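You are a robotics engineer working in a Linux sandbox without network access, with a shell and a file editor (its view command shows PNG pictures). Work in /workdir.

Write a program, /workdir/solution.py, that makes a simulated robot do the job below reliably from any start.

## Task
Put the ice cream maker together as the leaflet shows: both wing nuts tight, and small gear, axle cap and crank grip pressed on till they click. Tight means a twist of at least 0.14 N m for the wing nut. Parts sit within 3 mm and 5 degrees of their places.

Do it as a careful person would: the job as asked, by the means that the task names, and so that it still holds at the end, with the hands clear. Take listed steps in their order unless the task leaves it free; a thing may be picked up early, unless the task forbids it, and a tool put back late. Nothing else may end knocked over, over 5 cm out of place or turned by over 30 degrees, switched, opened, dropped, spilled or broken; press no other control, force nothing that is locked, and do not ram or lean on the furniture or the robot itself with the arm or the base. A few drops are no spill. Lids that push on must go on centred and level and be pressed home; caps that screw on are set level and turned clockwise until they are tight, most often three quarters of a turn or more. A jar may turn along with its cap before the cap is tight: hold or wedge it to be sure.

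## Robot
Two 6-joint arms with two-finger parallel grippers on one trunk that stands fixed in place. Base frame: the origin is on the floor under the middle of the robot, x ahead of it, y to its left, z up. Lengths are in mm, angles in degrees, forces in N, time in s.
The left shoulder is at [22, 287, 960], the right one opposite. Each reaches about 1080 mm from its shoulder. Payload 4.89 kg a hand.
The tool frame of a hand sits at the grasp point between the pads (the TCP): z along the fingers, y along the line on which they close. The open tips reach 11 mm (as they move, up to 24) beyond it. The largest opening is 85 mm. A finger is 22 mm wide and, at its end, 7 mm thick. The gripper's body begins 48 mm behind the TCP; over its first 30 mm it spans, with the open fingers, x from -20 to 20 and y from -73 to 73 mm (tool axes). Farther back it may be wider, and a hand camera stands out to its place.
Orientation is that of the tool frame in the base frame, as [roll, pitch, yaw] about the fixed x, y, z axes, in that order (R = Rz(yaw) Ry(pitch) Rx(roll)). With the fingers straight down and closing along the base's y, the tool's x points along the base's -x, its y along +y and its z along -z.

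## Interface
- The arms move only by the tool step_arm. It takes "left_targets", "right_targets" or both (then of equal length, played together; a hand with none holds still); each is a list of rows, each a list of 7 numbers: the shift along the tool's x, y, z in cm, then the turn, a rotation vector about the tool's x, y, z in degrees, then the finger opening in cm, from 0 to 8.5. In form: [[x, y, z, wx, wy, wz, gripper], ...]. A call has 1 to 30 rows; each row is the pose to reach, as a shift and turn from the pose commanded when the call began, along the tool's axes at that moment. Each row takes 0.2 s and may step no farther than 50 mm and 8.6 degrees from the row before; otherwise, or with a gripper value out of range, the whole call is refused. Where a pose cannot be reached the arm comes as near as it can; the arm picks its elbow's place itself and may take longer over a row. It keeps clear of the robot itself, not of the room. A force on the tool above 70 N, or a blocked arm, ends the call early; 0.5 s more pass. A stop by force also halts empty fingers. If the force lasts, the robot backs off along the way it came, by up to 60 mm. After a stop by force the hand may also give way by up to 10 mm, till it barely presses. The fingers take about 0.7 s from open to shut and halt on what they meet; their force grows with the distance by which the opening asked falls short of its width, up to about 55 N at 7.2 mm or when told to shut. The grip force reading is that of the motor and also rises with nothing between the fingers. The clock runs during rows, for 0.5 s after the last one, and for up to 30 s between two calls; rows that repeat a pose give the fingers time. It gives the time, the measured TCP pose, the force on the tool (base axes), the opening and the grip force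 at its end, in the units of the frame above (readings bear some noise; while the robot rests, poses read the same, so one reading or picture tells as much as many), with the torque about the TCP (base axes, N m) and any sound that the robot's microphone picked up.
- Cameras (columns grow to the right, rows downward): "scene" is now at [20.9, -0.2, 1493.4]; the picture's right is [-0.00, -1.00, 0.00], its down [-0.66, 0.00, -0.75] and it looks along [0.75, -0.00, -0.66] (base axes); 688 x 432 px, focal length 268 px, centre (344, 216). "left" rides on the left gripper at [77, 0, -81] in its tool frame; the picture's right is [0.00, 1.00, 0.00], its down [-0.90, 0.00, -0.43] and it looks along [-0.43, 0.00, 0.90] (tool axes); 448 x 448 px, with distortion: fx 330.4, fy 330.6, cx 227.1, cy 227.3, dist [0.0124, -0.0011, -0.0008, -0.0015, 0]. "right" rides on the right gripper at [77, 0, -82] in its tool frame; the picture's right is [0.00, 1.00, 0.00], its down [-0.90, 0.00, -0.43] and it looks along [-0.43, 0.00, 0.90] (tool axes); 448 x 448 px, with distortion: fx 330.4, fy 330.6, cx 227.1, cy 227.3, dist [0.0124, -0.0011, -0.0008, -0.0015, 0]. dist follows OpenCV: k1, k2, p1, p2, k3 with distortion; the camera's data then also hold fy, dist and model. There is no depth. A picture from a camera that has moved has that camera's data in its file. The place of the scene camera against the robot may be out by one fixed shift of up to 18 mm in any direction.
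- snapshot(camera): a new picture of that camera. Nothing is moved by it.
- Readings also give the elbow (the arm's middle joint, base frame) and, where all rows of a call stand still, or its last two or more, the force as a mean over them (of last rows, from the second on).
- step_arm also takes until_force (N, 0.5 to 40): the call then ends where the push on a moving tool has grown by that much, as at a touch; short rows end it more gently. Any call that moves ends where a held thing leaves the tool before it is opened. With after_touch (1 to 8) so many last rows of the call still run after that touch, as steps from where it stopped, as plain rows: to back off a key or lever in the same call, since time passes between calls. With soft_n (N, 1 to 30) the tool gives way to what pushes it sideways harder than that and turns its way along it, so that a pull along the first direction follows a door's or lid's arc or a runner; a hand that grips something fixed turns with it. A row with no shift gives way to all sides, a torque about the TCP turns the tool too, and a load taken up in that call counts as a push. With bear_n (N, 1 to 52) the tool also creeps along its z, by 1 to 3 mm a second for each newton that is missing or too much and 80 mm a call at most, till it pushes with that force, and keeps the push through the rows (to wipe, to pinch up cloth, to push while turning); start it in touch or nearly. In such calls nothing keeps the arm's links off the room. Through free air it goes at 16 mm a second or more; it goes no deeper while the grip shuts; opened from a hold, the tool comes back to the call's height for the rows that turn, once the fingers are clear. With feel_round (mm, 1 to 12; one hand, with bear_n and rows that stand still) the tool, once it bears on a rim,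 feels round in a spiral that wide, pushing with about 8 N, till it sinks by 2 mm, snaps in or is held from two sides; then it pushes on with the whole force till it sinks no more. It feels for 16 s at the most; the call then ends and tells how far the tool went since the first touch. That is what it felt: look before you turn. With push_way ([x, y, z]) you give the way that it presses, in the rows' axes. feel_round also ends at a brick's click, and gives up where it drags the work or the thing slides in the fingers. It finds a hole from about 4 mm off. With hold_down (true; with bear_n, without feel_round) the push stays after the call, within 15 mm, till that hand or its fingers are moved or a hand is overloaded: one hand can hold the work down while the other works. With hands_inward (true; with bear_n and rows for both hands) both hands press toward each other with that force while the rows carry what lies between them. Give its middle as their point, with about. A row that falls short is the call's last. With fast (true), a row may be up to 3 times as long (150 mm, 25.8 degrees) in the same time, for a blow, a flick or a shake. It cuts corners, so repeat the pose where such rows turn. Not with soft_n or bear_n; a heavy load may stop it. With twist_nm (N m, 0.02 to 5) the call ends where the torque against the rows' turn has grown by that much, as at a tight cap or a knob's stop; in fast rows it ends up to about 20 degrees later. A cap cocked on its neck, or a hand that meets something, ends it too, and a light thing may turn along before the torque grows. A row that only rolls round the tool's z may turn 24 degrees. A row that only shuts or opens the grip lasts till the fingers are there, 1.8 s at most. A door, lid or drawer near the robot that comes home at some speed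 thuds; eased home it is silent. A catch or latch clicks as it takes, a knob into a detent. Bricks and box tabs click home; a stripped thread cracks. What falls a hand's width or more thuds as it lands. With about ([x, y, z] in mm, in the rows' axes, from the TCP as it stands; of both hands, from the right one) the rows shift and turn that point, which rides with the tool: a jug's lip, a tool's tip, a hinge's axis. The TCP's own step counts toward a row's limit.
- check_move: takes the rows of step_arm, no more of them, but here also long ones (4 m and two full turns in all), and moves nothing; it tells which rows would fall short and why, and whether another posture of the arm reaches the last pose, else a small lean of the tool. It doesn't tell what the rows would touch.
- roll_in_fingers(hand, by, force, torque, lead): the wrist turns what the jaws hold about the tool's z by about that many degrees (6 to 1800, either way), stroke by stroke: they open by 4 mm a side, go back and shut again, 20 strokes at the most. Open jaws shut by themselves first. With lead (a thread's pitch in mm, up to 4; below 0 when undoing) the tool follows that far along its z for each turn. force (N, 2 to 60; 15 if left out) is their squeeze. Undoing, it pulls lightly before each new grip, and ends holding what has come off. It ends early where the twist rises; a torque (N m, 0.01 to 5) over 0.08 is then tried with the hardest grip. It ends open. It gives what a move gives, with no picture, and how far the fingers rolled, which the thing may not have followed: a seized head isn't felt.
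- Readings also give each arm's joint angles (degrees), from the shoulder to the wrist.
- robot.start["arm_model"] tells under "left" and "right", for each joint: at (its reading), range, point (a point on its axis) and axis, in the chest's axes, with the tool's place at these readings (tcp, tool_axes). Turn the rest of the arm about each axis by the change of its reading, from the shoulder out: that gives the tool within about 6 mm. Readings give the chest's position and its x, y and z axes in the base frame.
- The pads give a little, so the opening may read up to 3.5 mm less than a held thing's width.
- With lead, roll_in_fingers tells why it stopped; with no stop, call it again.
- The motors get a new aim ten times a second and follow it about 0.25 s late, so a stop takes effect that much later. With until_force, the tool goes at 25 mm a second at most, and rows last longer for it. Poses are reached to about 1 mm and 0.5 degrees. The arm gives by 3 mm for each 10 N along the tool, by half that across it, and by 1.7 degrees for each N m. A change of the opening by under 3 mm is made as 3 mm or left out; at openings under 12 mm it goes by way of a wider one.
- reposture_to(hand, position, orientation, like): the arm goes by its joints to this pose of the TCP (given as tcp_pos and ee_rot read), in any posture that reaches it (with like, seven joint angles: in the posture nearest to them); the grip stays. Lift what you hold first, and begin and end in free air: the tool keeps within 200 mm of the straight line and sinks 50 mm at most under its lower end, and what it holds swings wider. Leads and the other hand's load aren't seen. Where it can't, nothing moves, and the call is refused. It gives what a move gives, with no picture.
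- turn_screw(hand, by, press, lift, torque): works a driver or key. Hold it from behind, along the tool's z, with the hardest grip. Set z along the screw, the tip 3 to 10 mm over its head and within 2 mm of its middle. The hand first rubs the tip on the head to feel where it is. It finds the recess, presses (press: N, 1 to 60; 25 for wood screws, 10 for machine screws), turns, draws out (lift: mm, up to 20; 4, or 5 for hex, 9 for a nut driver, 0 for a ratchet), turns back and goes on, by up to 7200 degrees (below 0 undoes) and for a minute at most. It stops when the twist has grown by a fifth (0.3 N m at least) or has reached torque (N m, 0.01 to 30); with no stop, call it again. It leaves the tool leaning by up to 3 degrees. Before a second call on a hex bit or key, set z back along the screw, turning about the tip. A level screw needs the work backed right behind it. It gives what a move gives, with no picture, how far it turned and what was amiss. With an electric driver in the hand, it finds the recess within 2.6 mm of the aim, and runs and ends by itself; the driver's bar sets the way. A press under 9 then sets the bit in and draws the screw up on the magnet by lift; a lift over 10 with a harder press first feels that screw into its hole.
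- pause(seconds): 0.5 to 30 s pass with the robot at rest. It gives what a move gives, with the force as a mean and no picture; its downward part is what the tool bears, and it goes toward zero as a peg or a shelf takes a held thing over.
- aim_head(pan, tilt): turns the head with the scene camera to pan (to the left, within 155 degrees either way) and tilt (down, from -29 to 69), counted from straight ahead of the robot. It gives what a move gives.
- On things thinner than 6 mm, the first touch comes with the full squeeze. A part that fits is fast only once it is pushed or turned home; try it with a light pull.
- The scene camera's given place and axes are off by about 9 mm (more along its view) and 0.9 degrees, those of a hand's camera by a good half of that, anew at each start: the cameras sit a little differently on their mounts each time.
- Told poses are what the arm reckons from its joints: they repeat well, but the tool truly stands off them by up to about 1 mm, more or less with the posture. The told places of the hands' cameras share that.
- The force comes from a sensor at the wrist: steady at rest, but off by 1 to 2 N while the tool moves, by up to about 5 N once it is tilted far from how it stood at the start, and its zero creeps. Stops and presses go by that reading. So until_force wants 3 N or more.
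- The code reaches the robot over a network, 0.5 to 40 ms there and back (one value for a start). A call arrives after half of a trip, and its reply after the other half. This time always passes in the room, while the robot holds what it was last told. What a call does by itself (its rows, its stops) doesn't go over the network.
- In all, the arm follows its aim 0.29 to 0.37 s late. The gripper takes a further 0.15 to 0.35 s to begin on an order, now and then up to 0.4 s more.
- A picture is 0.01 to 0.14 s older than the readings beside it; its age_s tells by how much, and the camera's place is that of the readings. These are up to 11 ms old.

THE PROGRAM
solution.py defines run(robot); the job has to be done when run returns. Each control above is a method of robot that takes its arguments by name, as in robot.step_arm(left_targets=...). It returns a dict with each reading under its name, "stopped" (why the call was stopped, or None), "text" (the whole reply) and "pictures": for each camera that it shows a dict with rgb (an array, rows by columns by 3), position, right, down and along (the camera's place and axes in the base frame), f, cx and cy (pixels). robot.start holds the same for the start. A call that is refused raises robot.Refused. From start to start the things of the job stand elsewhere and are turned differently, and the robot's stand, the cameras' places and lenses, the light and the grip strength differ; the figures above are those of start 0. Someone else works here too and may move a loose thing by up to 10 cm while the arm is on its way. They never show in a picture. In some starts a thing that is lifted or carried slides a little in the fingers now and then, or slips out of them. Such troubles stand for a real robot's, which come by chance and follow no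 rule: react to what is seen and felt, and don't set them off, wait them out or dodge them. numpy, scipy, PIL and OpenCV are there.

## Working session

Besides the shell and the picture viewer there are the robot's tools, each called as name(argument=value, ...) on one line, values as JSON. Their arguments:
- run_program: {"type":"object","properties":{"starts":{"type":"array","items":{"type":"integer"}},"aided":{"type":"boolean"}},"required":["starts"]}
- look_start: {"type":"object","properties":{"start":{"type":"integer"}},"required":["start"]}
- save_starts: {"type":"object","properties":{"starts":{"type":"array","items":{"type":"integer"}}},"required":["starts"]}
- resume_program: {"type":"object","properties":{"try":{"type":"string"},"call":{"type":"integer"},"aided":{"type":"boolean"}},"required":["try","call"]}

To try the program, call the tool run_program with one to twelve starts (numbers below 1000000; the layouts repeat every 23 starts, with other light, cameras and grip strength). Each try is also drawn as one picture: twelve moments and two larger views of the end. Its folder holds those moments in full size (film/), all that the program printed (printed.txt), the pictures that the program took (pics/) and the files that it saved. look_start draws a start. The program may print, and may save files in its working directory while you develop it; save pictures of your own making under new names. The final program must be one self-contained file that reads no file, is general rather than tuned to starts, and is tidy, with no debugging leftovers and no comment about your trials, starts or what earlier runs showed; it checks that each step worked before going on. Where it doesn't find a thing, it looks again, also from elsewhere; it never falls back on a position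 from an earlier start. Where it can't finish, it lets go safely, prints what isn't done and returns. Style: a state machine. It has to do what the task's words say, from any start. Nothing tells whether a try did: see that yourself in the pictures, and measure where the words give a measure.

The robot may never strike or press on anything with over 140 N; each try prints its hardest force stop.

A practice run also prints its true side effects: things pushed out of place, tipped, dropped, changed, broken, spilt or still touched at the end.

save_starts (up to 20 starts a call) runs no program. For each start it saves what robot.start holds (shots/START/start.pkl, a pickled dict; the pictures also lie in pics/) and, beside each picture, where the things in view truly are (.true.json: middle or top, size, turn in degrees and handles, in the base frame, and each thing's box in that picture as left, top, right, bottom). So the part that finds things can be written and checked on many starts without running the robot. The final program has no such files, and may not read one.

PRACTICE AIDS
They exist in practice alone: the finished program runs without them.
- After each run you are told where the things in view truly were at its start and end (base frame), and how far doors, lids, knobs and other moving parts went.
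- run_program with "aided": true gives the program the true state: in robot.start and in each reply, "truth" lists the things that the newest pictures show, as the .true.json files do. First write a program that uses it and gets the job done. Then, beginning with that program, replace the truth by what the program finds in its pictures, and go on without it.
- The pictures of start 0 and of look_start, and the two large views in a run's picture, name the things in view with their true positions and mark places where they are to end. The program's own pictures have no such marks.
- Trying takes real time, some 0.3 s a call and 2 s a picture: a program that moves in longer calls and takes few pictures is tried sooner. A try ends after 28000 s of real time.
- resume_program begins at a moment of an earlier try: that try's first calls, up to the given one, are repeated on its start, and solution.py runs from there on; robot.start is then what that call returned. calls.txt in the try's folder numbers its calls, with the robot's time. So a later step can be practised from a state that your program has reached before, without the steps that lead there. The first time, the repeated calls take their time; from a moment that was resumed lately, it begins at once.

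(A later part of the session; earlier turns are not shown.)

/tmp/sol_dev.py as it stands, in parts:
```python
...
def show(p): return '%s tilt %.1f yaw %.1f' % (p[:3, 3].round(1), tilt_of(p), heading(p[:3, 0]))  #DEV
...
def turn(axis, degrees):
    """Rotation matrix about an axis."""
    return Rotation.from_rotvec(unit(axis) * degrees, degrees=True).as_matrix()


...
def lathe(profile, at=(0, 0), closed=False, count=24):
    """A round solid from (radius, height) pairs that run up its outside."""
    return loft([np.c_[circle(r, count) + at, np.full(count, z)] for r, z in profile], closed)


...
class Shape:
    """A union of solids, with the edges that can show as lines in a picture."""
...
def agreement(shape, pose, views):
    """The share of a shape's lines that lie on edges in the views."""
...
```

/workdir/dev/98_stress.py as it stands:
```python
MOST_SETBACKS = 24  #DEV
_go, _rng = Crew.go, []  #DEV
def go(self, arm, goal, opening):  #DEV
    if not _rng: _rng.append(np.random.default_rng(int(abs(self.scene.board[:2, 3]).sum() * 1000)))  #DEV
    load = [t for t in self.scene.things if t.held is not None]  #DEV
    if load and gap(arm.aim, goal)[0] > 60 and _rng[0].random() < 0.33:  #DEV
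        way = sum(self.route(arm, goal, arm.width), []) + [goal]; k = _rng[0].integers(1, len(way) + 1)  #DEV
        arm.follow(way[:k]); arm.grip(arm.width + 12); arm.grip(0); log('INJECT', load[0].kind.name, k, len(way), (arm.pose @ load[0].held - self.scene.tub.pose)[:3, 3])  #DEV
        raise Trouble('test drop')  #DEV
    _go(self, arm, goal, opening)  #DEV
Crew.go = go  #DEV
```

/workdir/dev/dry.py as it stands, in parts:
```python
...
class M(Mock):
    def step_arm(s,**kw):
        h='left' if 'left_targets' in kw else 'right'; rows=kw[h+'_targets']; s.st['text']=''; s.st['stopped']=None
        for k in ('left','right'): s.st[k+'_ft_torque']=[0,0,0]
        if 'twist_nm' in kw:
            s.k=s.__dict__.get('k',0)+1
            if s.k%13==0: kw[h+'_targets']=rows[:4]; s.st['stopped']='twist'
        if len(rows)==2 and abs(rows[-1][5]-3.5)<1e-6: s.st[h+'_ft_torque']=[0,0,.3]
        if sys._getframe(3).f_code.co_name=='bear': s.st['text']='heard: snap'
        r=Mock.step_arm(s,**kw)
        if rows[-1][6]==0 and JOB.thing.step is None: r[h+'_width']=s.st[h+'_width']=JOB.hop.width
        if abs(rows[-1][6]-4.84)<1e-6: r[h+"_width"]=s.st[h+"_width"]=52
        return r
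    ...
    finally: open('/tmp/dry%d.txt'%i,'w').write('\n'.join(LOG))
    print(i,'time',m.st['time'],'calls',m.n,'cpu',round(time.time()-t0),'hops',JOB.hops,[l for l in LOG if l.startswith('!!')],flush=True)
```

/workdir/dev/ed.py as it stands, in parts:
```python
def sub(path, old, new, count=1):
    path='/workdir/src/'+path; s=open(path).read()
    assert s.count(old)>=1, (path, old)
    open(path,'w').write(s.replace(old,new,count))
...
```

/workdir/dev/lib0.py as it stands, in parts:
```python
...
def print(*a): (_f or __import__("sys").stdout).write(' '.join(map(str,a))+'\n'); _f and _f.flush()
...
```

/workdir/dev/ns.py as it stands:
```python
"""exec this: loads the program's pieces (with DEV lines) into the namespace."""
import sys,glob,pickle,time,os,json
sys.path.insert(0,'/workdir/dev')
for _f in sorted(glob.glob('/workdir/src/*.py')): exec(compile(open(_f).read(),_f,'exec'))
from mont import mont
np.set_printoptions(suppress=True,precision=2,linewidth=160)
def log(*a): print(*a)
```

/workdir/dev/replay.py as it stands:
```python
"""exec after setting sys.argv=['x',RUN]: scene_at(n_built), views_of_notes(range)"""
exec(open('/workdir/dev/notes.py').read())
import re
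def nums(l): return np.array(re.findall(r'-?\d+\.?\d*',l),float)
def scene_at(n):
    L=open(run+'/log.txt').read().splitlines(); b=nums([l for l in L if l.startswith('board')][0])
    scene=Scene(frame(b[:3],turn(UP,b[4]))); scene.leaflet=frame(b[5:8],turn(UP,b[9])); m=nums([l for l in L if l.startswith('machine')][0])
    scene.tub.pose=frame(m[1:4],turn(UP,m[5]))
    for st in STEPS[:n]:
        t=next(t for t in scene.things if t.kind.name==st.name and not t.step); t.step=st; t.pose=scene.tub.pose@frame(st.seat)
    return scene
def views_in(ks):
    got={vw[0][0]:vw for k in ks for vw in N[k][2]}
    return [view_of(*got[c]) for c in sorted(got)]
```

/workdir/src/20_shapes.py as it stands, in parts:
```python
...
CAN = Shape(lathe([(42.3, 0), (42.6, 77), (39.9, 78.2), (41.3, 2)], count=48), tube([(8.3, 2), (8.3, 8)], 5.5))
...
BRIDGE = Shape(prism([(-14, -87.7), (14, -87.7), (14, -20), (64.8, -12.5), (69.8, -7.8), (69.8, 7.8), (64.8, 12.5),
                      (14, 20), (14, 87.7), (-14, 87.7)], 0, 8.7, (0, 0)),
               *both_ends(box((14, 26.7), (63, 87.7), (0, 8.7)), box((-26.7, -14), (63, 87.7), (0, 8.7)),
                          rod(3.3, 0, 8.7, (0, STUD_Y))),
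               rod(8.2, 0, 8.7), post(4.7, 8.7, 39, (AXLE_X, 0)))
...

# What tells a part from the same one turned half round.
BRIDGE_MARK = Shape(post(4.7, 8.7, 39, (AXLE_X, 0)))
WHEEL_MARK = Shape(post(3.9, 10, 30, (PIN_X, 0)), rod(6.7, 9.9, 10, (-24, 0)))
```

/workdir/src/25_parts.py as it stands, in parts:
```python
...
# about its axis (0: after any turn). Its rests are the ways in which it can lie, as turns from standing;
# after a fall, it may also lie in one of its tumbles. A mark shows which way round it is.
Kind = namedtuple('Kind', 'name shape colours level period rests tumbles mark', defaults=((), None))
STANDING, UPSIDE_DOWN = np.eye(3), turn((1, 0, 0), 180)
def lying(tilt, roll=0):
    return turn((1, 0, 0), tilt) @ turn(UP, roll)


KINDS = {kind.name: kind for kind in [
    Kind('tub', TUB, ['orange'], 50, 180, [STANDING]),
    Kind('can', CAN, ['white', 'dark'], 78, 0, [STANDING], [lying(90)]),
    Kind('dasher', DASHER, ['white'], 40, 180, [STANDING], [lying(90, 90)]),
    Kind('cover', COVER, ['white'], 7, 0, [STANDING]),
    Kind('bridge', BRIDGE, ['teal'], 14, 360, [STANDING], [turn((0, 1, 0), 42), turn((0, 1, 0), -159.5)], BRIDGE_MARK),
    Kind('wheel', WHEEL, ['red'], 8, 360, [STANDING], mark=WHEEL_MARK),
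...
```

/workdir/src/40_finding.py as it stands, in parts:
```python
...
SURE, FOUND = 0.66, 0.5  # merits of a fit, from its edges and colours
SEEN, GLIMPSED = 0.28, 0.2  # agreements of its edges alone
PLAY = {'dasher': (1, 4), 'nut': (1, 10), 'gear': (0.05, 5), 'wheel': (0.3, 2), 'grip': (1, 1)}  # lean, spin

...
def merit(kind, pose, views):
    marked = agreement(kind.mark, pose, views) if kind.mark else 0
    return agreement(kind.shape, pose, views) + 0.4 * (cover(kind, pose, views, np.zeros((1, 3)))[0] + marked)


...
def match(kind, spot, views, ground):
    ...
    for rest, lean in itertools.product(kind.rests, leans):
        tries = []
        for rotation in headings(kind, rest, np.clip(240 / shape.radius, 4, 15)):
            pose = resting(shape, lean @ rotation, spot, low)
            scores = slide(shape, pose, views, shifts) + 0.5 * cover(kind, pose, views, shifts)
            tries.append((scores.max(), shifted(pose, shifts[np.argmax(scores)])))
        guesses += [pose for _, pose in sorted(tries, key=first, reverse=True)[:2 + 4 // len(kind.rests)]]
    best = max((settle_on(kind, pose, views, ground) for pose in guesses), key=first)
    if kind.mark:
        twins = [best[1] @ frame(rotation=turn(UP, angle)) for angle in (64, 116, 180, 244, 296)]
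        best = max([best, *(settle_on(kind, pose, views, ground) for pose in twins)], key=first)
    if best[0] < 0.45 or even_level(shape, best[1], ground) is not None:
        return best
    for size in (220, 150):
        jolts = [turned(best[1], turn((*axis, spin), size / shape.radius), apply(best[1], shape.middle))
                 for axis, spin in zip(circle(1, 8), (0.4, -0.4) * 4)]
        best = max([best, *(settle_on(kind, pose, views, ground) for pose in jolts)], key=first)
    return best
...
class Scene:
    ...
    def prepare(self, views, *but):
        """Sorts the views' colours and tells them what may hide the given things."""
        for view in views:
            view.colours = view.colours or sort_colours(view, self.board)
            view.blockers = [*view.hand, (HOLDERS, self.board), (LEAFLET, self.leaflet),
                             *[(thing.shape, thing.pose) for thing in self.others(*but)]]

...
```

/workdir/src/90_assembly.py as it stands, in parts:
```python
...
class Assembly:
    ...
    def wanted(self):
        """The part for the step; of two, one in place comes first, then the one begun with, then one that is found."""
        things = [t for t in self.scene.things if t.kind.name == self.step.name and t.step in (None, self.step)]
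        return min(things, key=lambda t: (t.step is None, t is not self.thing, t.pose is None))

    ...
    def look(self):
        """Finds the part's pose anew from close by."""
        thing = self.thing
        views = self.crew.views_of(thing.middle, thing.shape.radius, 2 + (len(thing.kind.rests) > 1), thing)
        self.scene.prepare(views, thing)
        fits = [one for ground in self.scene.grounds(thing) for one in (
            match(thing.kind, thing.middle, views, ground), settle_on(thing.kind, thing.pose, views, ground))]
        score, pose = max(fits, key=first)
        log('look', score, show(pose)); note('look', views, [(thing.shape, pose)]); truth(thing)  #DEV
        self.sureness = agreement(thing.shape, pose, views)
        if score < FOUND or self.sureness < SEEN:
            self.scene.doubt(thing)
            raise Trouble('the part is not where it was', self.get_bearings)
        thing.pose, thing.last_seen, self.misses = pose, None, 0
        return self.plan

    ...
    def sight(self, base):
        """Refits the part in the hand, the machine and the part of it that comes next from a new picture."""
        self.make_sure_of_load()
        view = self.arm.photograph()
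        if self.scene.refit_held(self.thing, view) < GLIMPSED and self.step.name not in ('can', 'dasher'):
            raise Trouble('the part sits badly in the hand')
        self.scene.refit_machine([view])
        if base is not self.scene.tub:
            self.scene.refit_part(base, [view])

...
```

```bash
cd /workdir && cat > dev/stats.py <<'E'
"""stats.py GLOB...: lowest scores of looks, finds, checks by part"""
import glob,sys,collections,numpy as np
S=collections.defaultdict(list)
for run in sorted(sum([glob.glob('/workdir/runs/'+g) for g in sys.argv[1:]],[])):
    try: L=open(run+'/log.txt').read().splitlines()
    except OSError: continue
    step=None
    for i,l in enumerate(L):
        w=l.split()
        if l.startswith('=='): step=w[-5]
        if w and w[0] in('look','check'): S[w[0],step].append(float(w[1]))
        if w and w[0]=='ready': S[w[0],step].append(float(w[1])/float(w[3]))
        if w and w[0]=='found' and step=='None': S['found',w[1]].append(float(w[2]))
for k in sorted(S): s=np.sort(S[k]); print(*k,len(s),'med %.2f'%np.median(s),s[:7].round(2))
E
python3 dev/stats.py '02[89]_*' '03[12]_*'
```

```text
check bridge 48 med 0.57 [0.21 0.44 0.45 0.45 0.46 0.47 0.48]
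check bush 43 med 0.69 [0.56 0.56 0.58 0.6  0.6  0.61 0.61]
check can 48 med 0.71 [0.57 0.57 0.58 0.59 0.6  0.6  0.6 ]
check cap 84 med 0.73 [0.52 0.53 0.54 0.57 0.58 0.59 0.6 ]
check cover 47 med 0.58 [0.44 0.47 0.49 0.5  0.51 0.52 0.53]
check dasher 47 med 0.56 [0.38 0.41 0.41 0.41 0.42 0.42 0.43]
check gear 84 med 0.61 [0.43 0.48 0.48 0.49 0.49 0.49 0.49]
check grip 81 med 0.50 [0.37 0.37 0.38 0.38 0.38 0.41 0.41]
check nut 174 med 0.58 [0.38 0.43 0.43 0.43 0.44 0.45 0.45]
check spacer 42 med 0.51 [0.39 0.42 0.43 0.43 0.43 0.44 0.45]
check wheel 42 med 0.61 [0.46 0.47 0.47 0.48 0.5  0.51 0.51]
found bridge 48 med 1.06 [0.85 0.89 0.91 0.92 0.93 0.94 0.94]
found bush 48 med 0.85 [0.6  0.6  0.69 0.71 0.72 0.73 0.73]
found can 48 med 0.72 [0.55 0.61 0.62 0.63 0.64 0.65 0.65]
found cap 48 med 1.00 [0.86 0.88 0.89 0.89 0.91 0.91 0.92]
found cover 48 med 1.05 [0.77 0.93 0.98 0.99 0.99 0.99 1.  ]
found dasher 48 med 0.76 [0.63 0.63 0.64 0.65 0.66 0.66 0.67]
found gear 48 med 0.85 [0.59 0.68 0.71 0.73 0.73 0.73 0.74]
found grip 48 med 0.92 [0.67 0.69 0.71 0.75 0.81 0.82 0.83]
found nut 96 med 0.83 [0.57 0.61 0.62 0.68 0.68 0.7  0.7 ]
found spacer 48 med 0.90 [0.73 0.73 0.73 0.74 0.74 0.74 0.75]
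found tub 48 med 0.76 [0.64 0.67 0.69 0.7  0.71 0.71 0.71]
found wheel 48 med 1.13 [0.87 0.89 0.9  0.94 0.95 0.97 0.98]
look bridge 70 med 0.99 [0.09 0.34 0.39 0.4  0.53 0.54 0.61]
look bush 52 med 0.90 [0.01 0.62 0.69 0.71 0.75 0.75 0.79]
look can 55 med 0.72 [0.21 0.53 0.54 0.56 0.65 0.66 0.66]
look cap 42 med 0.91 [0.72 0.73 0.75 0.76 0.77 0.79 0.79]
look cover 53 med 0.90 [0.25 0.75 0.8  0.81 0.82 0.82 0.83]
look dasher 55 med 0.79 [0.28 0.34 0.57 0.57 0.58 0.63 0.65]
look gear 45 med 0.84 [0.   0.63 0.65 0.67 0.69 0.71 0.71]
look grip 51 med 0.77 [0.53 0.64 0.65 0.65 0.69 0.69 0.69]
look nut 235 med 0.84 [0.01 0.01 0.11 0.34 0.38 0.43 0.43]
look spacer 55 med 0.78 [0.52 0.54 0.54 0.55 0.55 0.55 0.55]
look wheel 52 med 1.08 [0.15 0.22 0.82 0.9  0.92 0.92 0.94]
ready bridge 66 med 0.95 [0.74 0.74 0.79 0.8  0.81 0.82 0.82]
ready bush 51 med 1.00 [0.02 0.76 0.85 0.85 0.9  0.9  0.91]
ready can 54 med 0.96 [0.66 0.7  0.76 0.77 0.77 0.78 0.84]
ready cap 42 med 1.18 [0.73 0.91 0.92 0.92 0.95 0.95 0.96]
ready cover 52 med 1.15 [0.05 0.92 0.93 0.94 0.95 0.97 1.  ]
ready dasher 50 med 1.01 [0.74 0.76 0.79 0.8  0.81 0.81 0.81]
ready gear 44 med 1.25 [0.02 0.89 1.03 1.04 1.04 1.06 1.06]
ready grip 51 med 1.00 [0.71 0.74 0.74 0.77 0.79 0.79 0.82]
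ready nut 227 med 0.97 [0.02 0.02 0.6  0.69 0.7  0.72 0.74]
ready spacer 43 med 1.10 [0.74 0.81 0.83 0.89 0.9  0.92 0.92]
ready wheel 50 med 1.16 [0.13 0.86 0.87 0.99 1.   1.   1.  ]
```

```bash
cd /workdir && for r in runs/02[6-9]_* runs/03[012]_*; do awk -v r=$r '/^== /{s=$(NF-4)} /^look/{l=$2; n=$NF} /^ready/{ if (l<0.64) print r, s, l, $4, n}' $r/log.txt 2>/dev/null; done | sort -k2,2 -k3,3n | cut -c6- | head -40; grep "offer can" runs/032_start236/log.txt | cut -c1-100; S=300 python3 dev/notes.py 032_start236 0 18
```

```text
032_start228 bridge 0.54 0.31 #45
032_start228 bridge 0.61 0.29 #101
032_start233 bush 0.62 0.4 #55
032_start236 can 0.53 0.32 #28
032_start236 can 0.54 0.33 #0
032_start236 can 0.56 0.35 #18
027_start167 dasher 0.62 0.43 #9
031_start201 dasher 0.63 0.43 #16
030_start197 gear 0.59 0.37 #150
027_start168 gear 0.6 0.32 #99
028_start174 gear 0.63 0.39 #77
028_start163 grip 0.53 0.31 #95
027_start168 grip 0.61 0.38 #124
026_start139 nut 0.52 0.24 #45
026_start139 nut 0.53 0.26 #49
026_start139 nut 0.54 0.27 #47
029_start187 nut 0.6 0.42 #33
028_start163 nut 0.63 0.36 #33
028_start175 spacer 0.61 0.44 #76
030_start197 spacer 0.63 0.47 #143
  offer can 0.63 0.42 [858. 214. 837.] [857.9 218.5 758.7] tilt 0.1 yaw 6.7 #2
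  offer can 0.45 0.2 [1038.  196.  828.] [1060.7  189.3  792.2] tilt 89.5 yaw -179.7 #3
  offer can 0.63 0.42 [858. 214. 837.] [857.9 218.5 758.7] tilt 0.1 yaw 6.7 #4
  offer can 0.45 0.2 [1038.  196.  828.] [1060.7  189.3  792.2] tilt 89.5 yaw -179.7 #5
  offer can 0.45 0.19 [1038.  194.  827.] [1063.2  200.8  792.6] tilt 90.9 yaw 2.9 #6
  offer can 0.39 0.12 [1034.  130.  827.] [1048.4  119.4  792.3] tilt 90.4 yaw 162.9 #7
  offer can 0.45 0.2 [1038.  196.  827.] [1065.3  179.3  791.9] tilt 89.8 yaw -176.9 #8
  offer can 0.38 0.11 [1036.  132.  827.] [1048.3  119.9  792.1] tilt 90.0 yaw 163.3 #9
  offer can 0.49 0.37 [858. 216. 836.] [859.1 220.2 758. ] tilt 0.2 yaw -2.0 #10
  offer can 0.37 0.15 [1038.   54.  827.] [1065.9   16.8  792.7] tilt 91.0 yaw 176.8 #11
  offer can 0.49 0.37 [858. 216. 836.] [859.1 220.2 758. ] tilt 0.2 yaw -2.0 #12
  offer can 0.39 0.2 [1038.  216.  827.] [1052.   200.5  792.8] tilt 91.1 yaw 172.7 #13
  offer can 0.61 0.44 [858. 218. 836.] [860.4 220.6 758.5] tilt 0.1 yaw 3.0 #14
  offer can 0.49 0.24 [1052.  186.  828.] [1071.9  131.   792.7] tilt 90.6 yaw -179.6 #15
  offer can 0.61 0.44 [858. 218. 836.] [860.4 220.6 758.5] tilt 0.1 yaw 3.0 #16
  offer can 0.49 0.24 [1052.  186.  828.] [1071.9  131.   792.7] tilt 90.6 yaw -179.6 #17
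```

View /tmp/n.png

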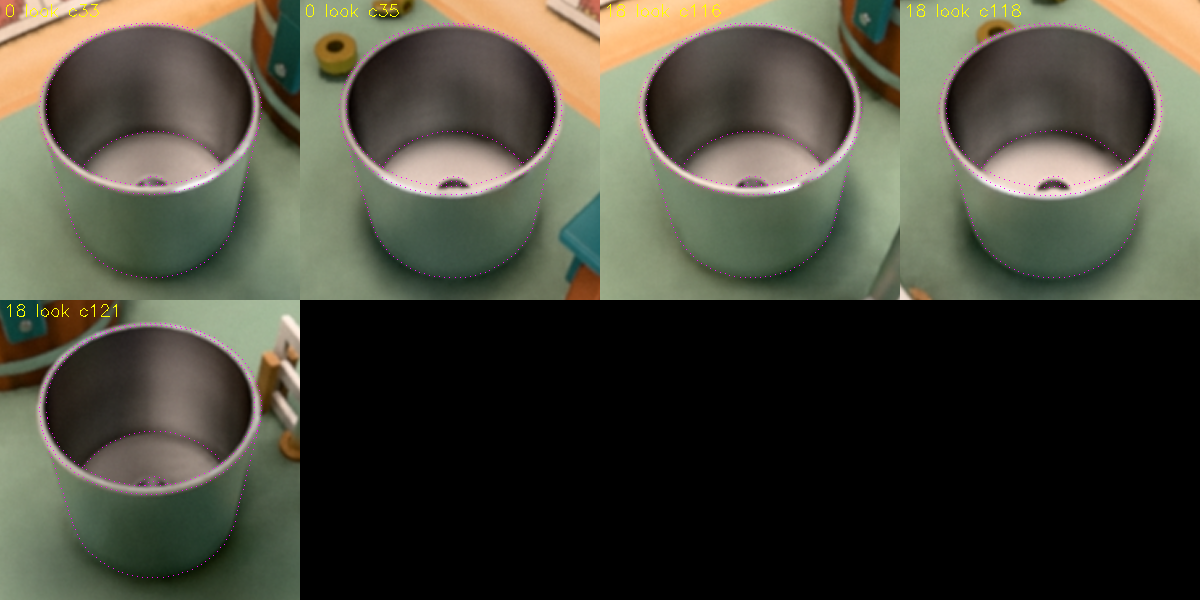

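```bash
cd /workdir && python3 - <<'E'
exec(open('/workdir/dev/ed.py').read())
sub('20_shapes.py', '''# What tells a part from the same one turned half round.
''', '''# Details that tell a part from the same one turned round, or that show well on a faint one.
CAN_MARK = Shape(lathe([(42.6, 77), (39.9, 78.2), (41.2, 77)], closed=True, count=48))
''')
sub('25_parts.py', "78, 0, [STANDING], [lying(90)]),", "78, 0, [STANDING], [lying(90)], CAN_MARK),")
sub('25_parts.py', "A mark shows which way round it is.", "Its mark is a detail that counts extra in a fit.")
sub('25_parts.py', "    Kind('bridge', BRIDGE, ['teal'], 14, 360, [STANDING], [turn((0, 1, 0), 42), turn((0, 1, 0), -159.5)], BRIDGE_MARK)", "    Kind('bridge', BRIDGE, ['teal'], 14, 360, [STANDING], [turn((0, 1, 0), 42), turn((0, 1, 0), 200)], BRIDGE_MARK)")
sub('40_finding.py', "    if kind.mark:\n        twins", "    if kind.period == 360:\n        twins")
E
cat > /tmp/t8.py <<'E'
import sys; sys.argv=['x','032_start236']
exec(open('/workdir/dev/replay.py').read())
scene=scene_at(0); k=KINDS['can']
for n in (0,18,28,2,3,6,7,10,11,13,14,15):
    V=views_in([n]); scene.prepare(V); p=N[n][3][0][2]
    print(n,N[n][1],'%.2f edges %.2f mark %.2f'%(merit(k,p,V),agreement(CAN,p,V),agreement(CAN_MARK,p,V)),show(p))
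E
python3 /tmp/t8.py
```

```text
0 look 0.69 edges 0.33 mark 0.36 [890.2 203.9 758.6] tilt 0.1 yaw -4.0
18 look 0.72 edges 0.35 mark 0.38 [859.8 219.5 758.2] tilt 0.0 yaw -0.7
28 look 0.67 edges 0.31 mark 0.35 [862.6 220.2 758.3] tilt 0.0 yaw 0.0
2 offer 0.81 edges 0.40 mark 0.47 [857.9 218.5 758.7] tilt 0.1 yaw 6.7
3 offer 0.52 edges 0.20 mark 0.16 [1060.7  189.3  792.2] tilt 89.5 yaw -179.7
6 offer 0.49 edges 0.19 mark 0.12 [1063.2  200.8  792.6] tilt 90.9 yaw 2.9
7 offer 0.42 edges 0.11 mark 0.08 [1048.4  119.4  792.3] tilt 90.4 yaw 162.9
10 offer 0.67 edges 0.37 mark 0.46 [859.1 220.2 758. ] tilt 0.2 yaw -2.0
11 offer 0.46 edges 0.15 mark 0.23 [1065.9   16.8  792.7] tilt 91.0 yaw 176.8
13 offer 0.49 edges 0.21 mark 0.19 [1052.   200.5  792.8] tilt 91.1 yaw 172.7
14 offer 0.80 edges 0.44 mark 0.48 [860.4 220.6 758.5] tilt 0.1 yaw 3.0
15 offer 0.55 edges 0.25 mark 0.16 [1071.9  131.   792.7] tilt 90.6 yaw -179.6
```

```bash
cd /workdir && python3 - <<'E'
exec(open('/workdir/dev/ed.py').read())
A='90_assembly.py'
sub(A, "self.step.name not in ('can', 'dasher'):", "self.step.name not in FAINT:")
sub(A, "if score < FOUND or self.sureness < SEEN:", "if score < FOUND or self.sureness < (GLIMPSED if self.step.name in FAINT else SEEN):")
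sub('40_finding.py', "PLAY = {", "FAINT = ('can', 'dasher')  # bare steel shows few edges\nPLAY = {")
sub(A, '''        """The part for the step; of two, one in place comes first, then the one begun with, then one that is found."""''','''        """The part for the step; of two, one in place comes first, then one begun with, then one that is found."""''')
E
sed -i 's/abs(rows\[-1\]\[6\]-4.84)<1e-6/abs(rows[-1][6]-4.84)<1e-6/; s/JOB.hops,/sum(JOB.hops.values()),/' dev/dry.py
(python3 dev/dry.py 2 | grep -v "^The\|^Setback" | cut -c1-200) & (python3 dev/dry.py 17 | grep -v "^The\|^Setback" | cut -c1-200); wait
sed -i 's/^MOST_SETBACKS = 24/MOST_SETBACKS = 9/' dev/98_stress.py; cp dev/98_stress.py src/; python3 dev/build.py; rm src/98_stress.py; grep -c INJECT solution.py
```

```text
17 time 850.6 calls 460 cpu 46 hops 15 []
2 time 853.2 calls 456 cpu 60 hops 15 []
2082 lines
1
```

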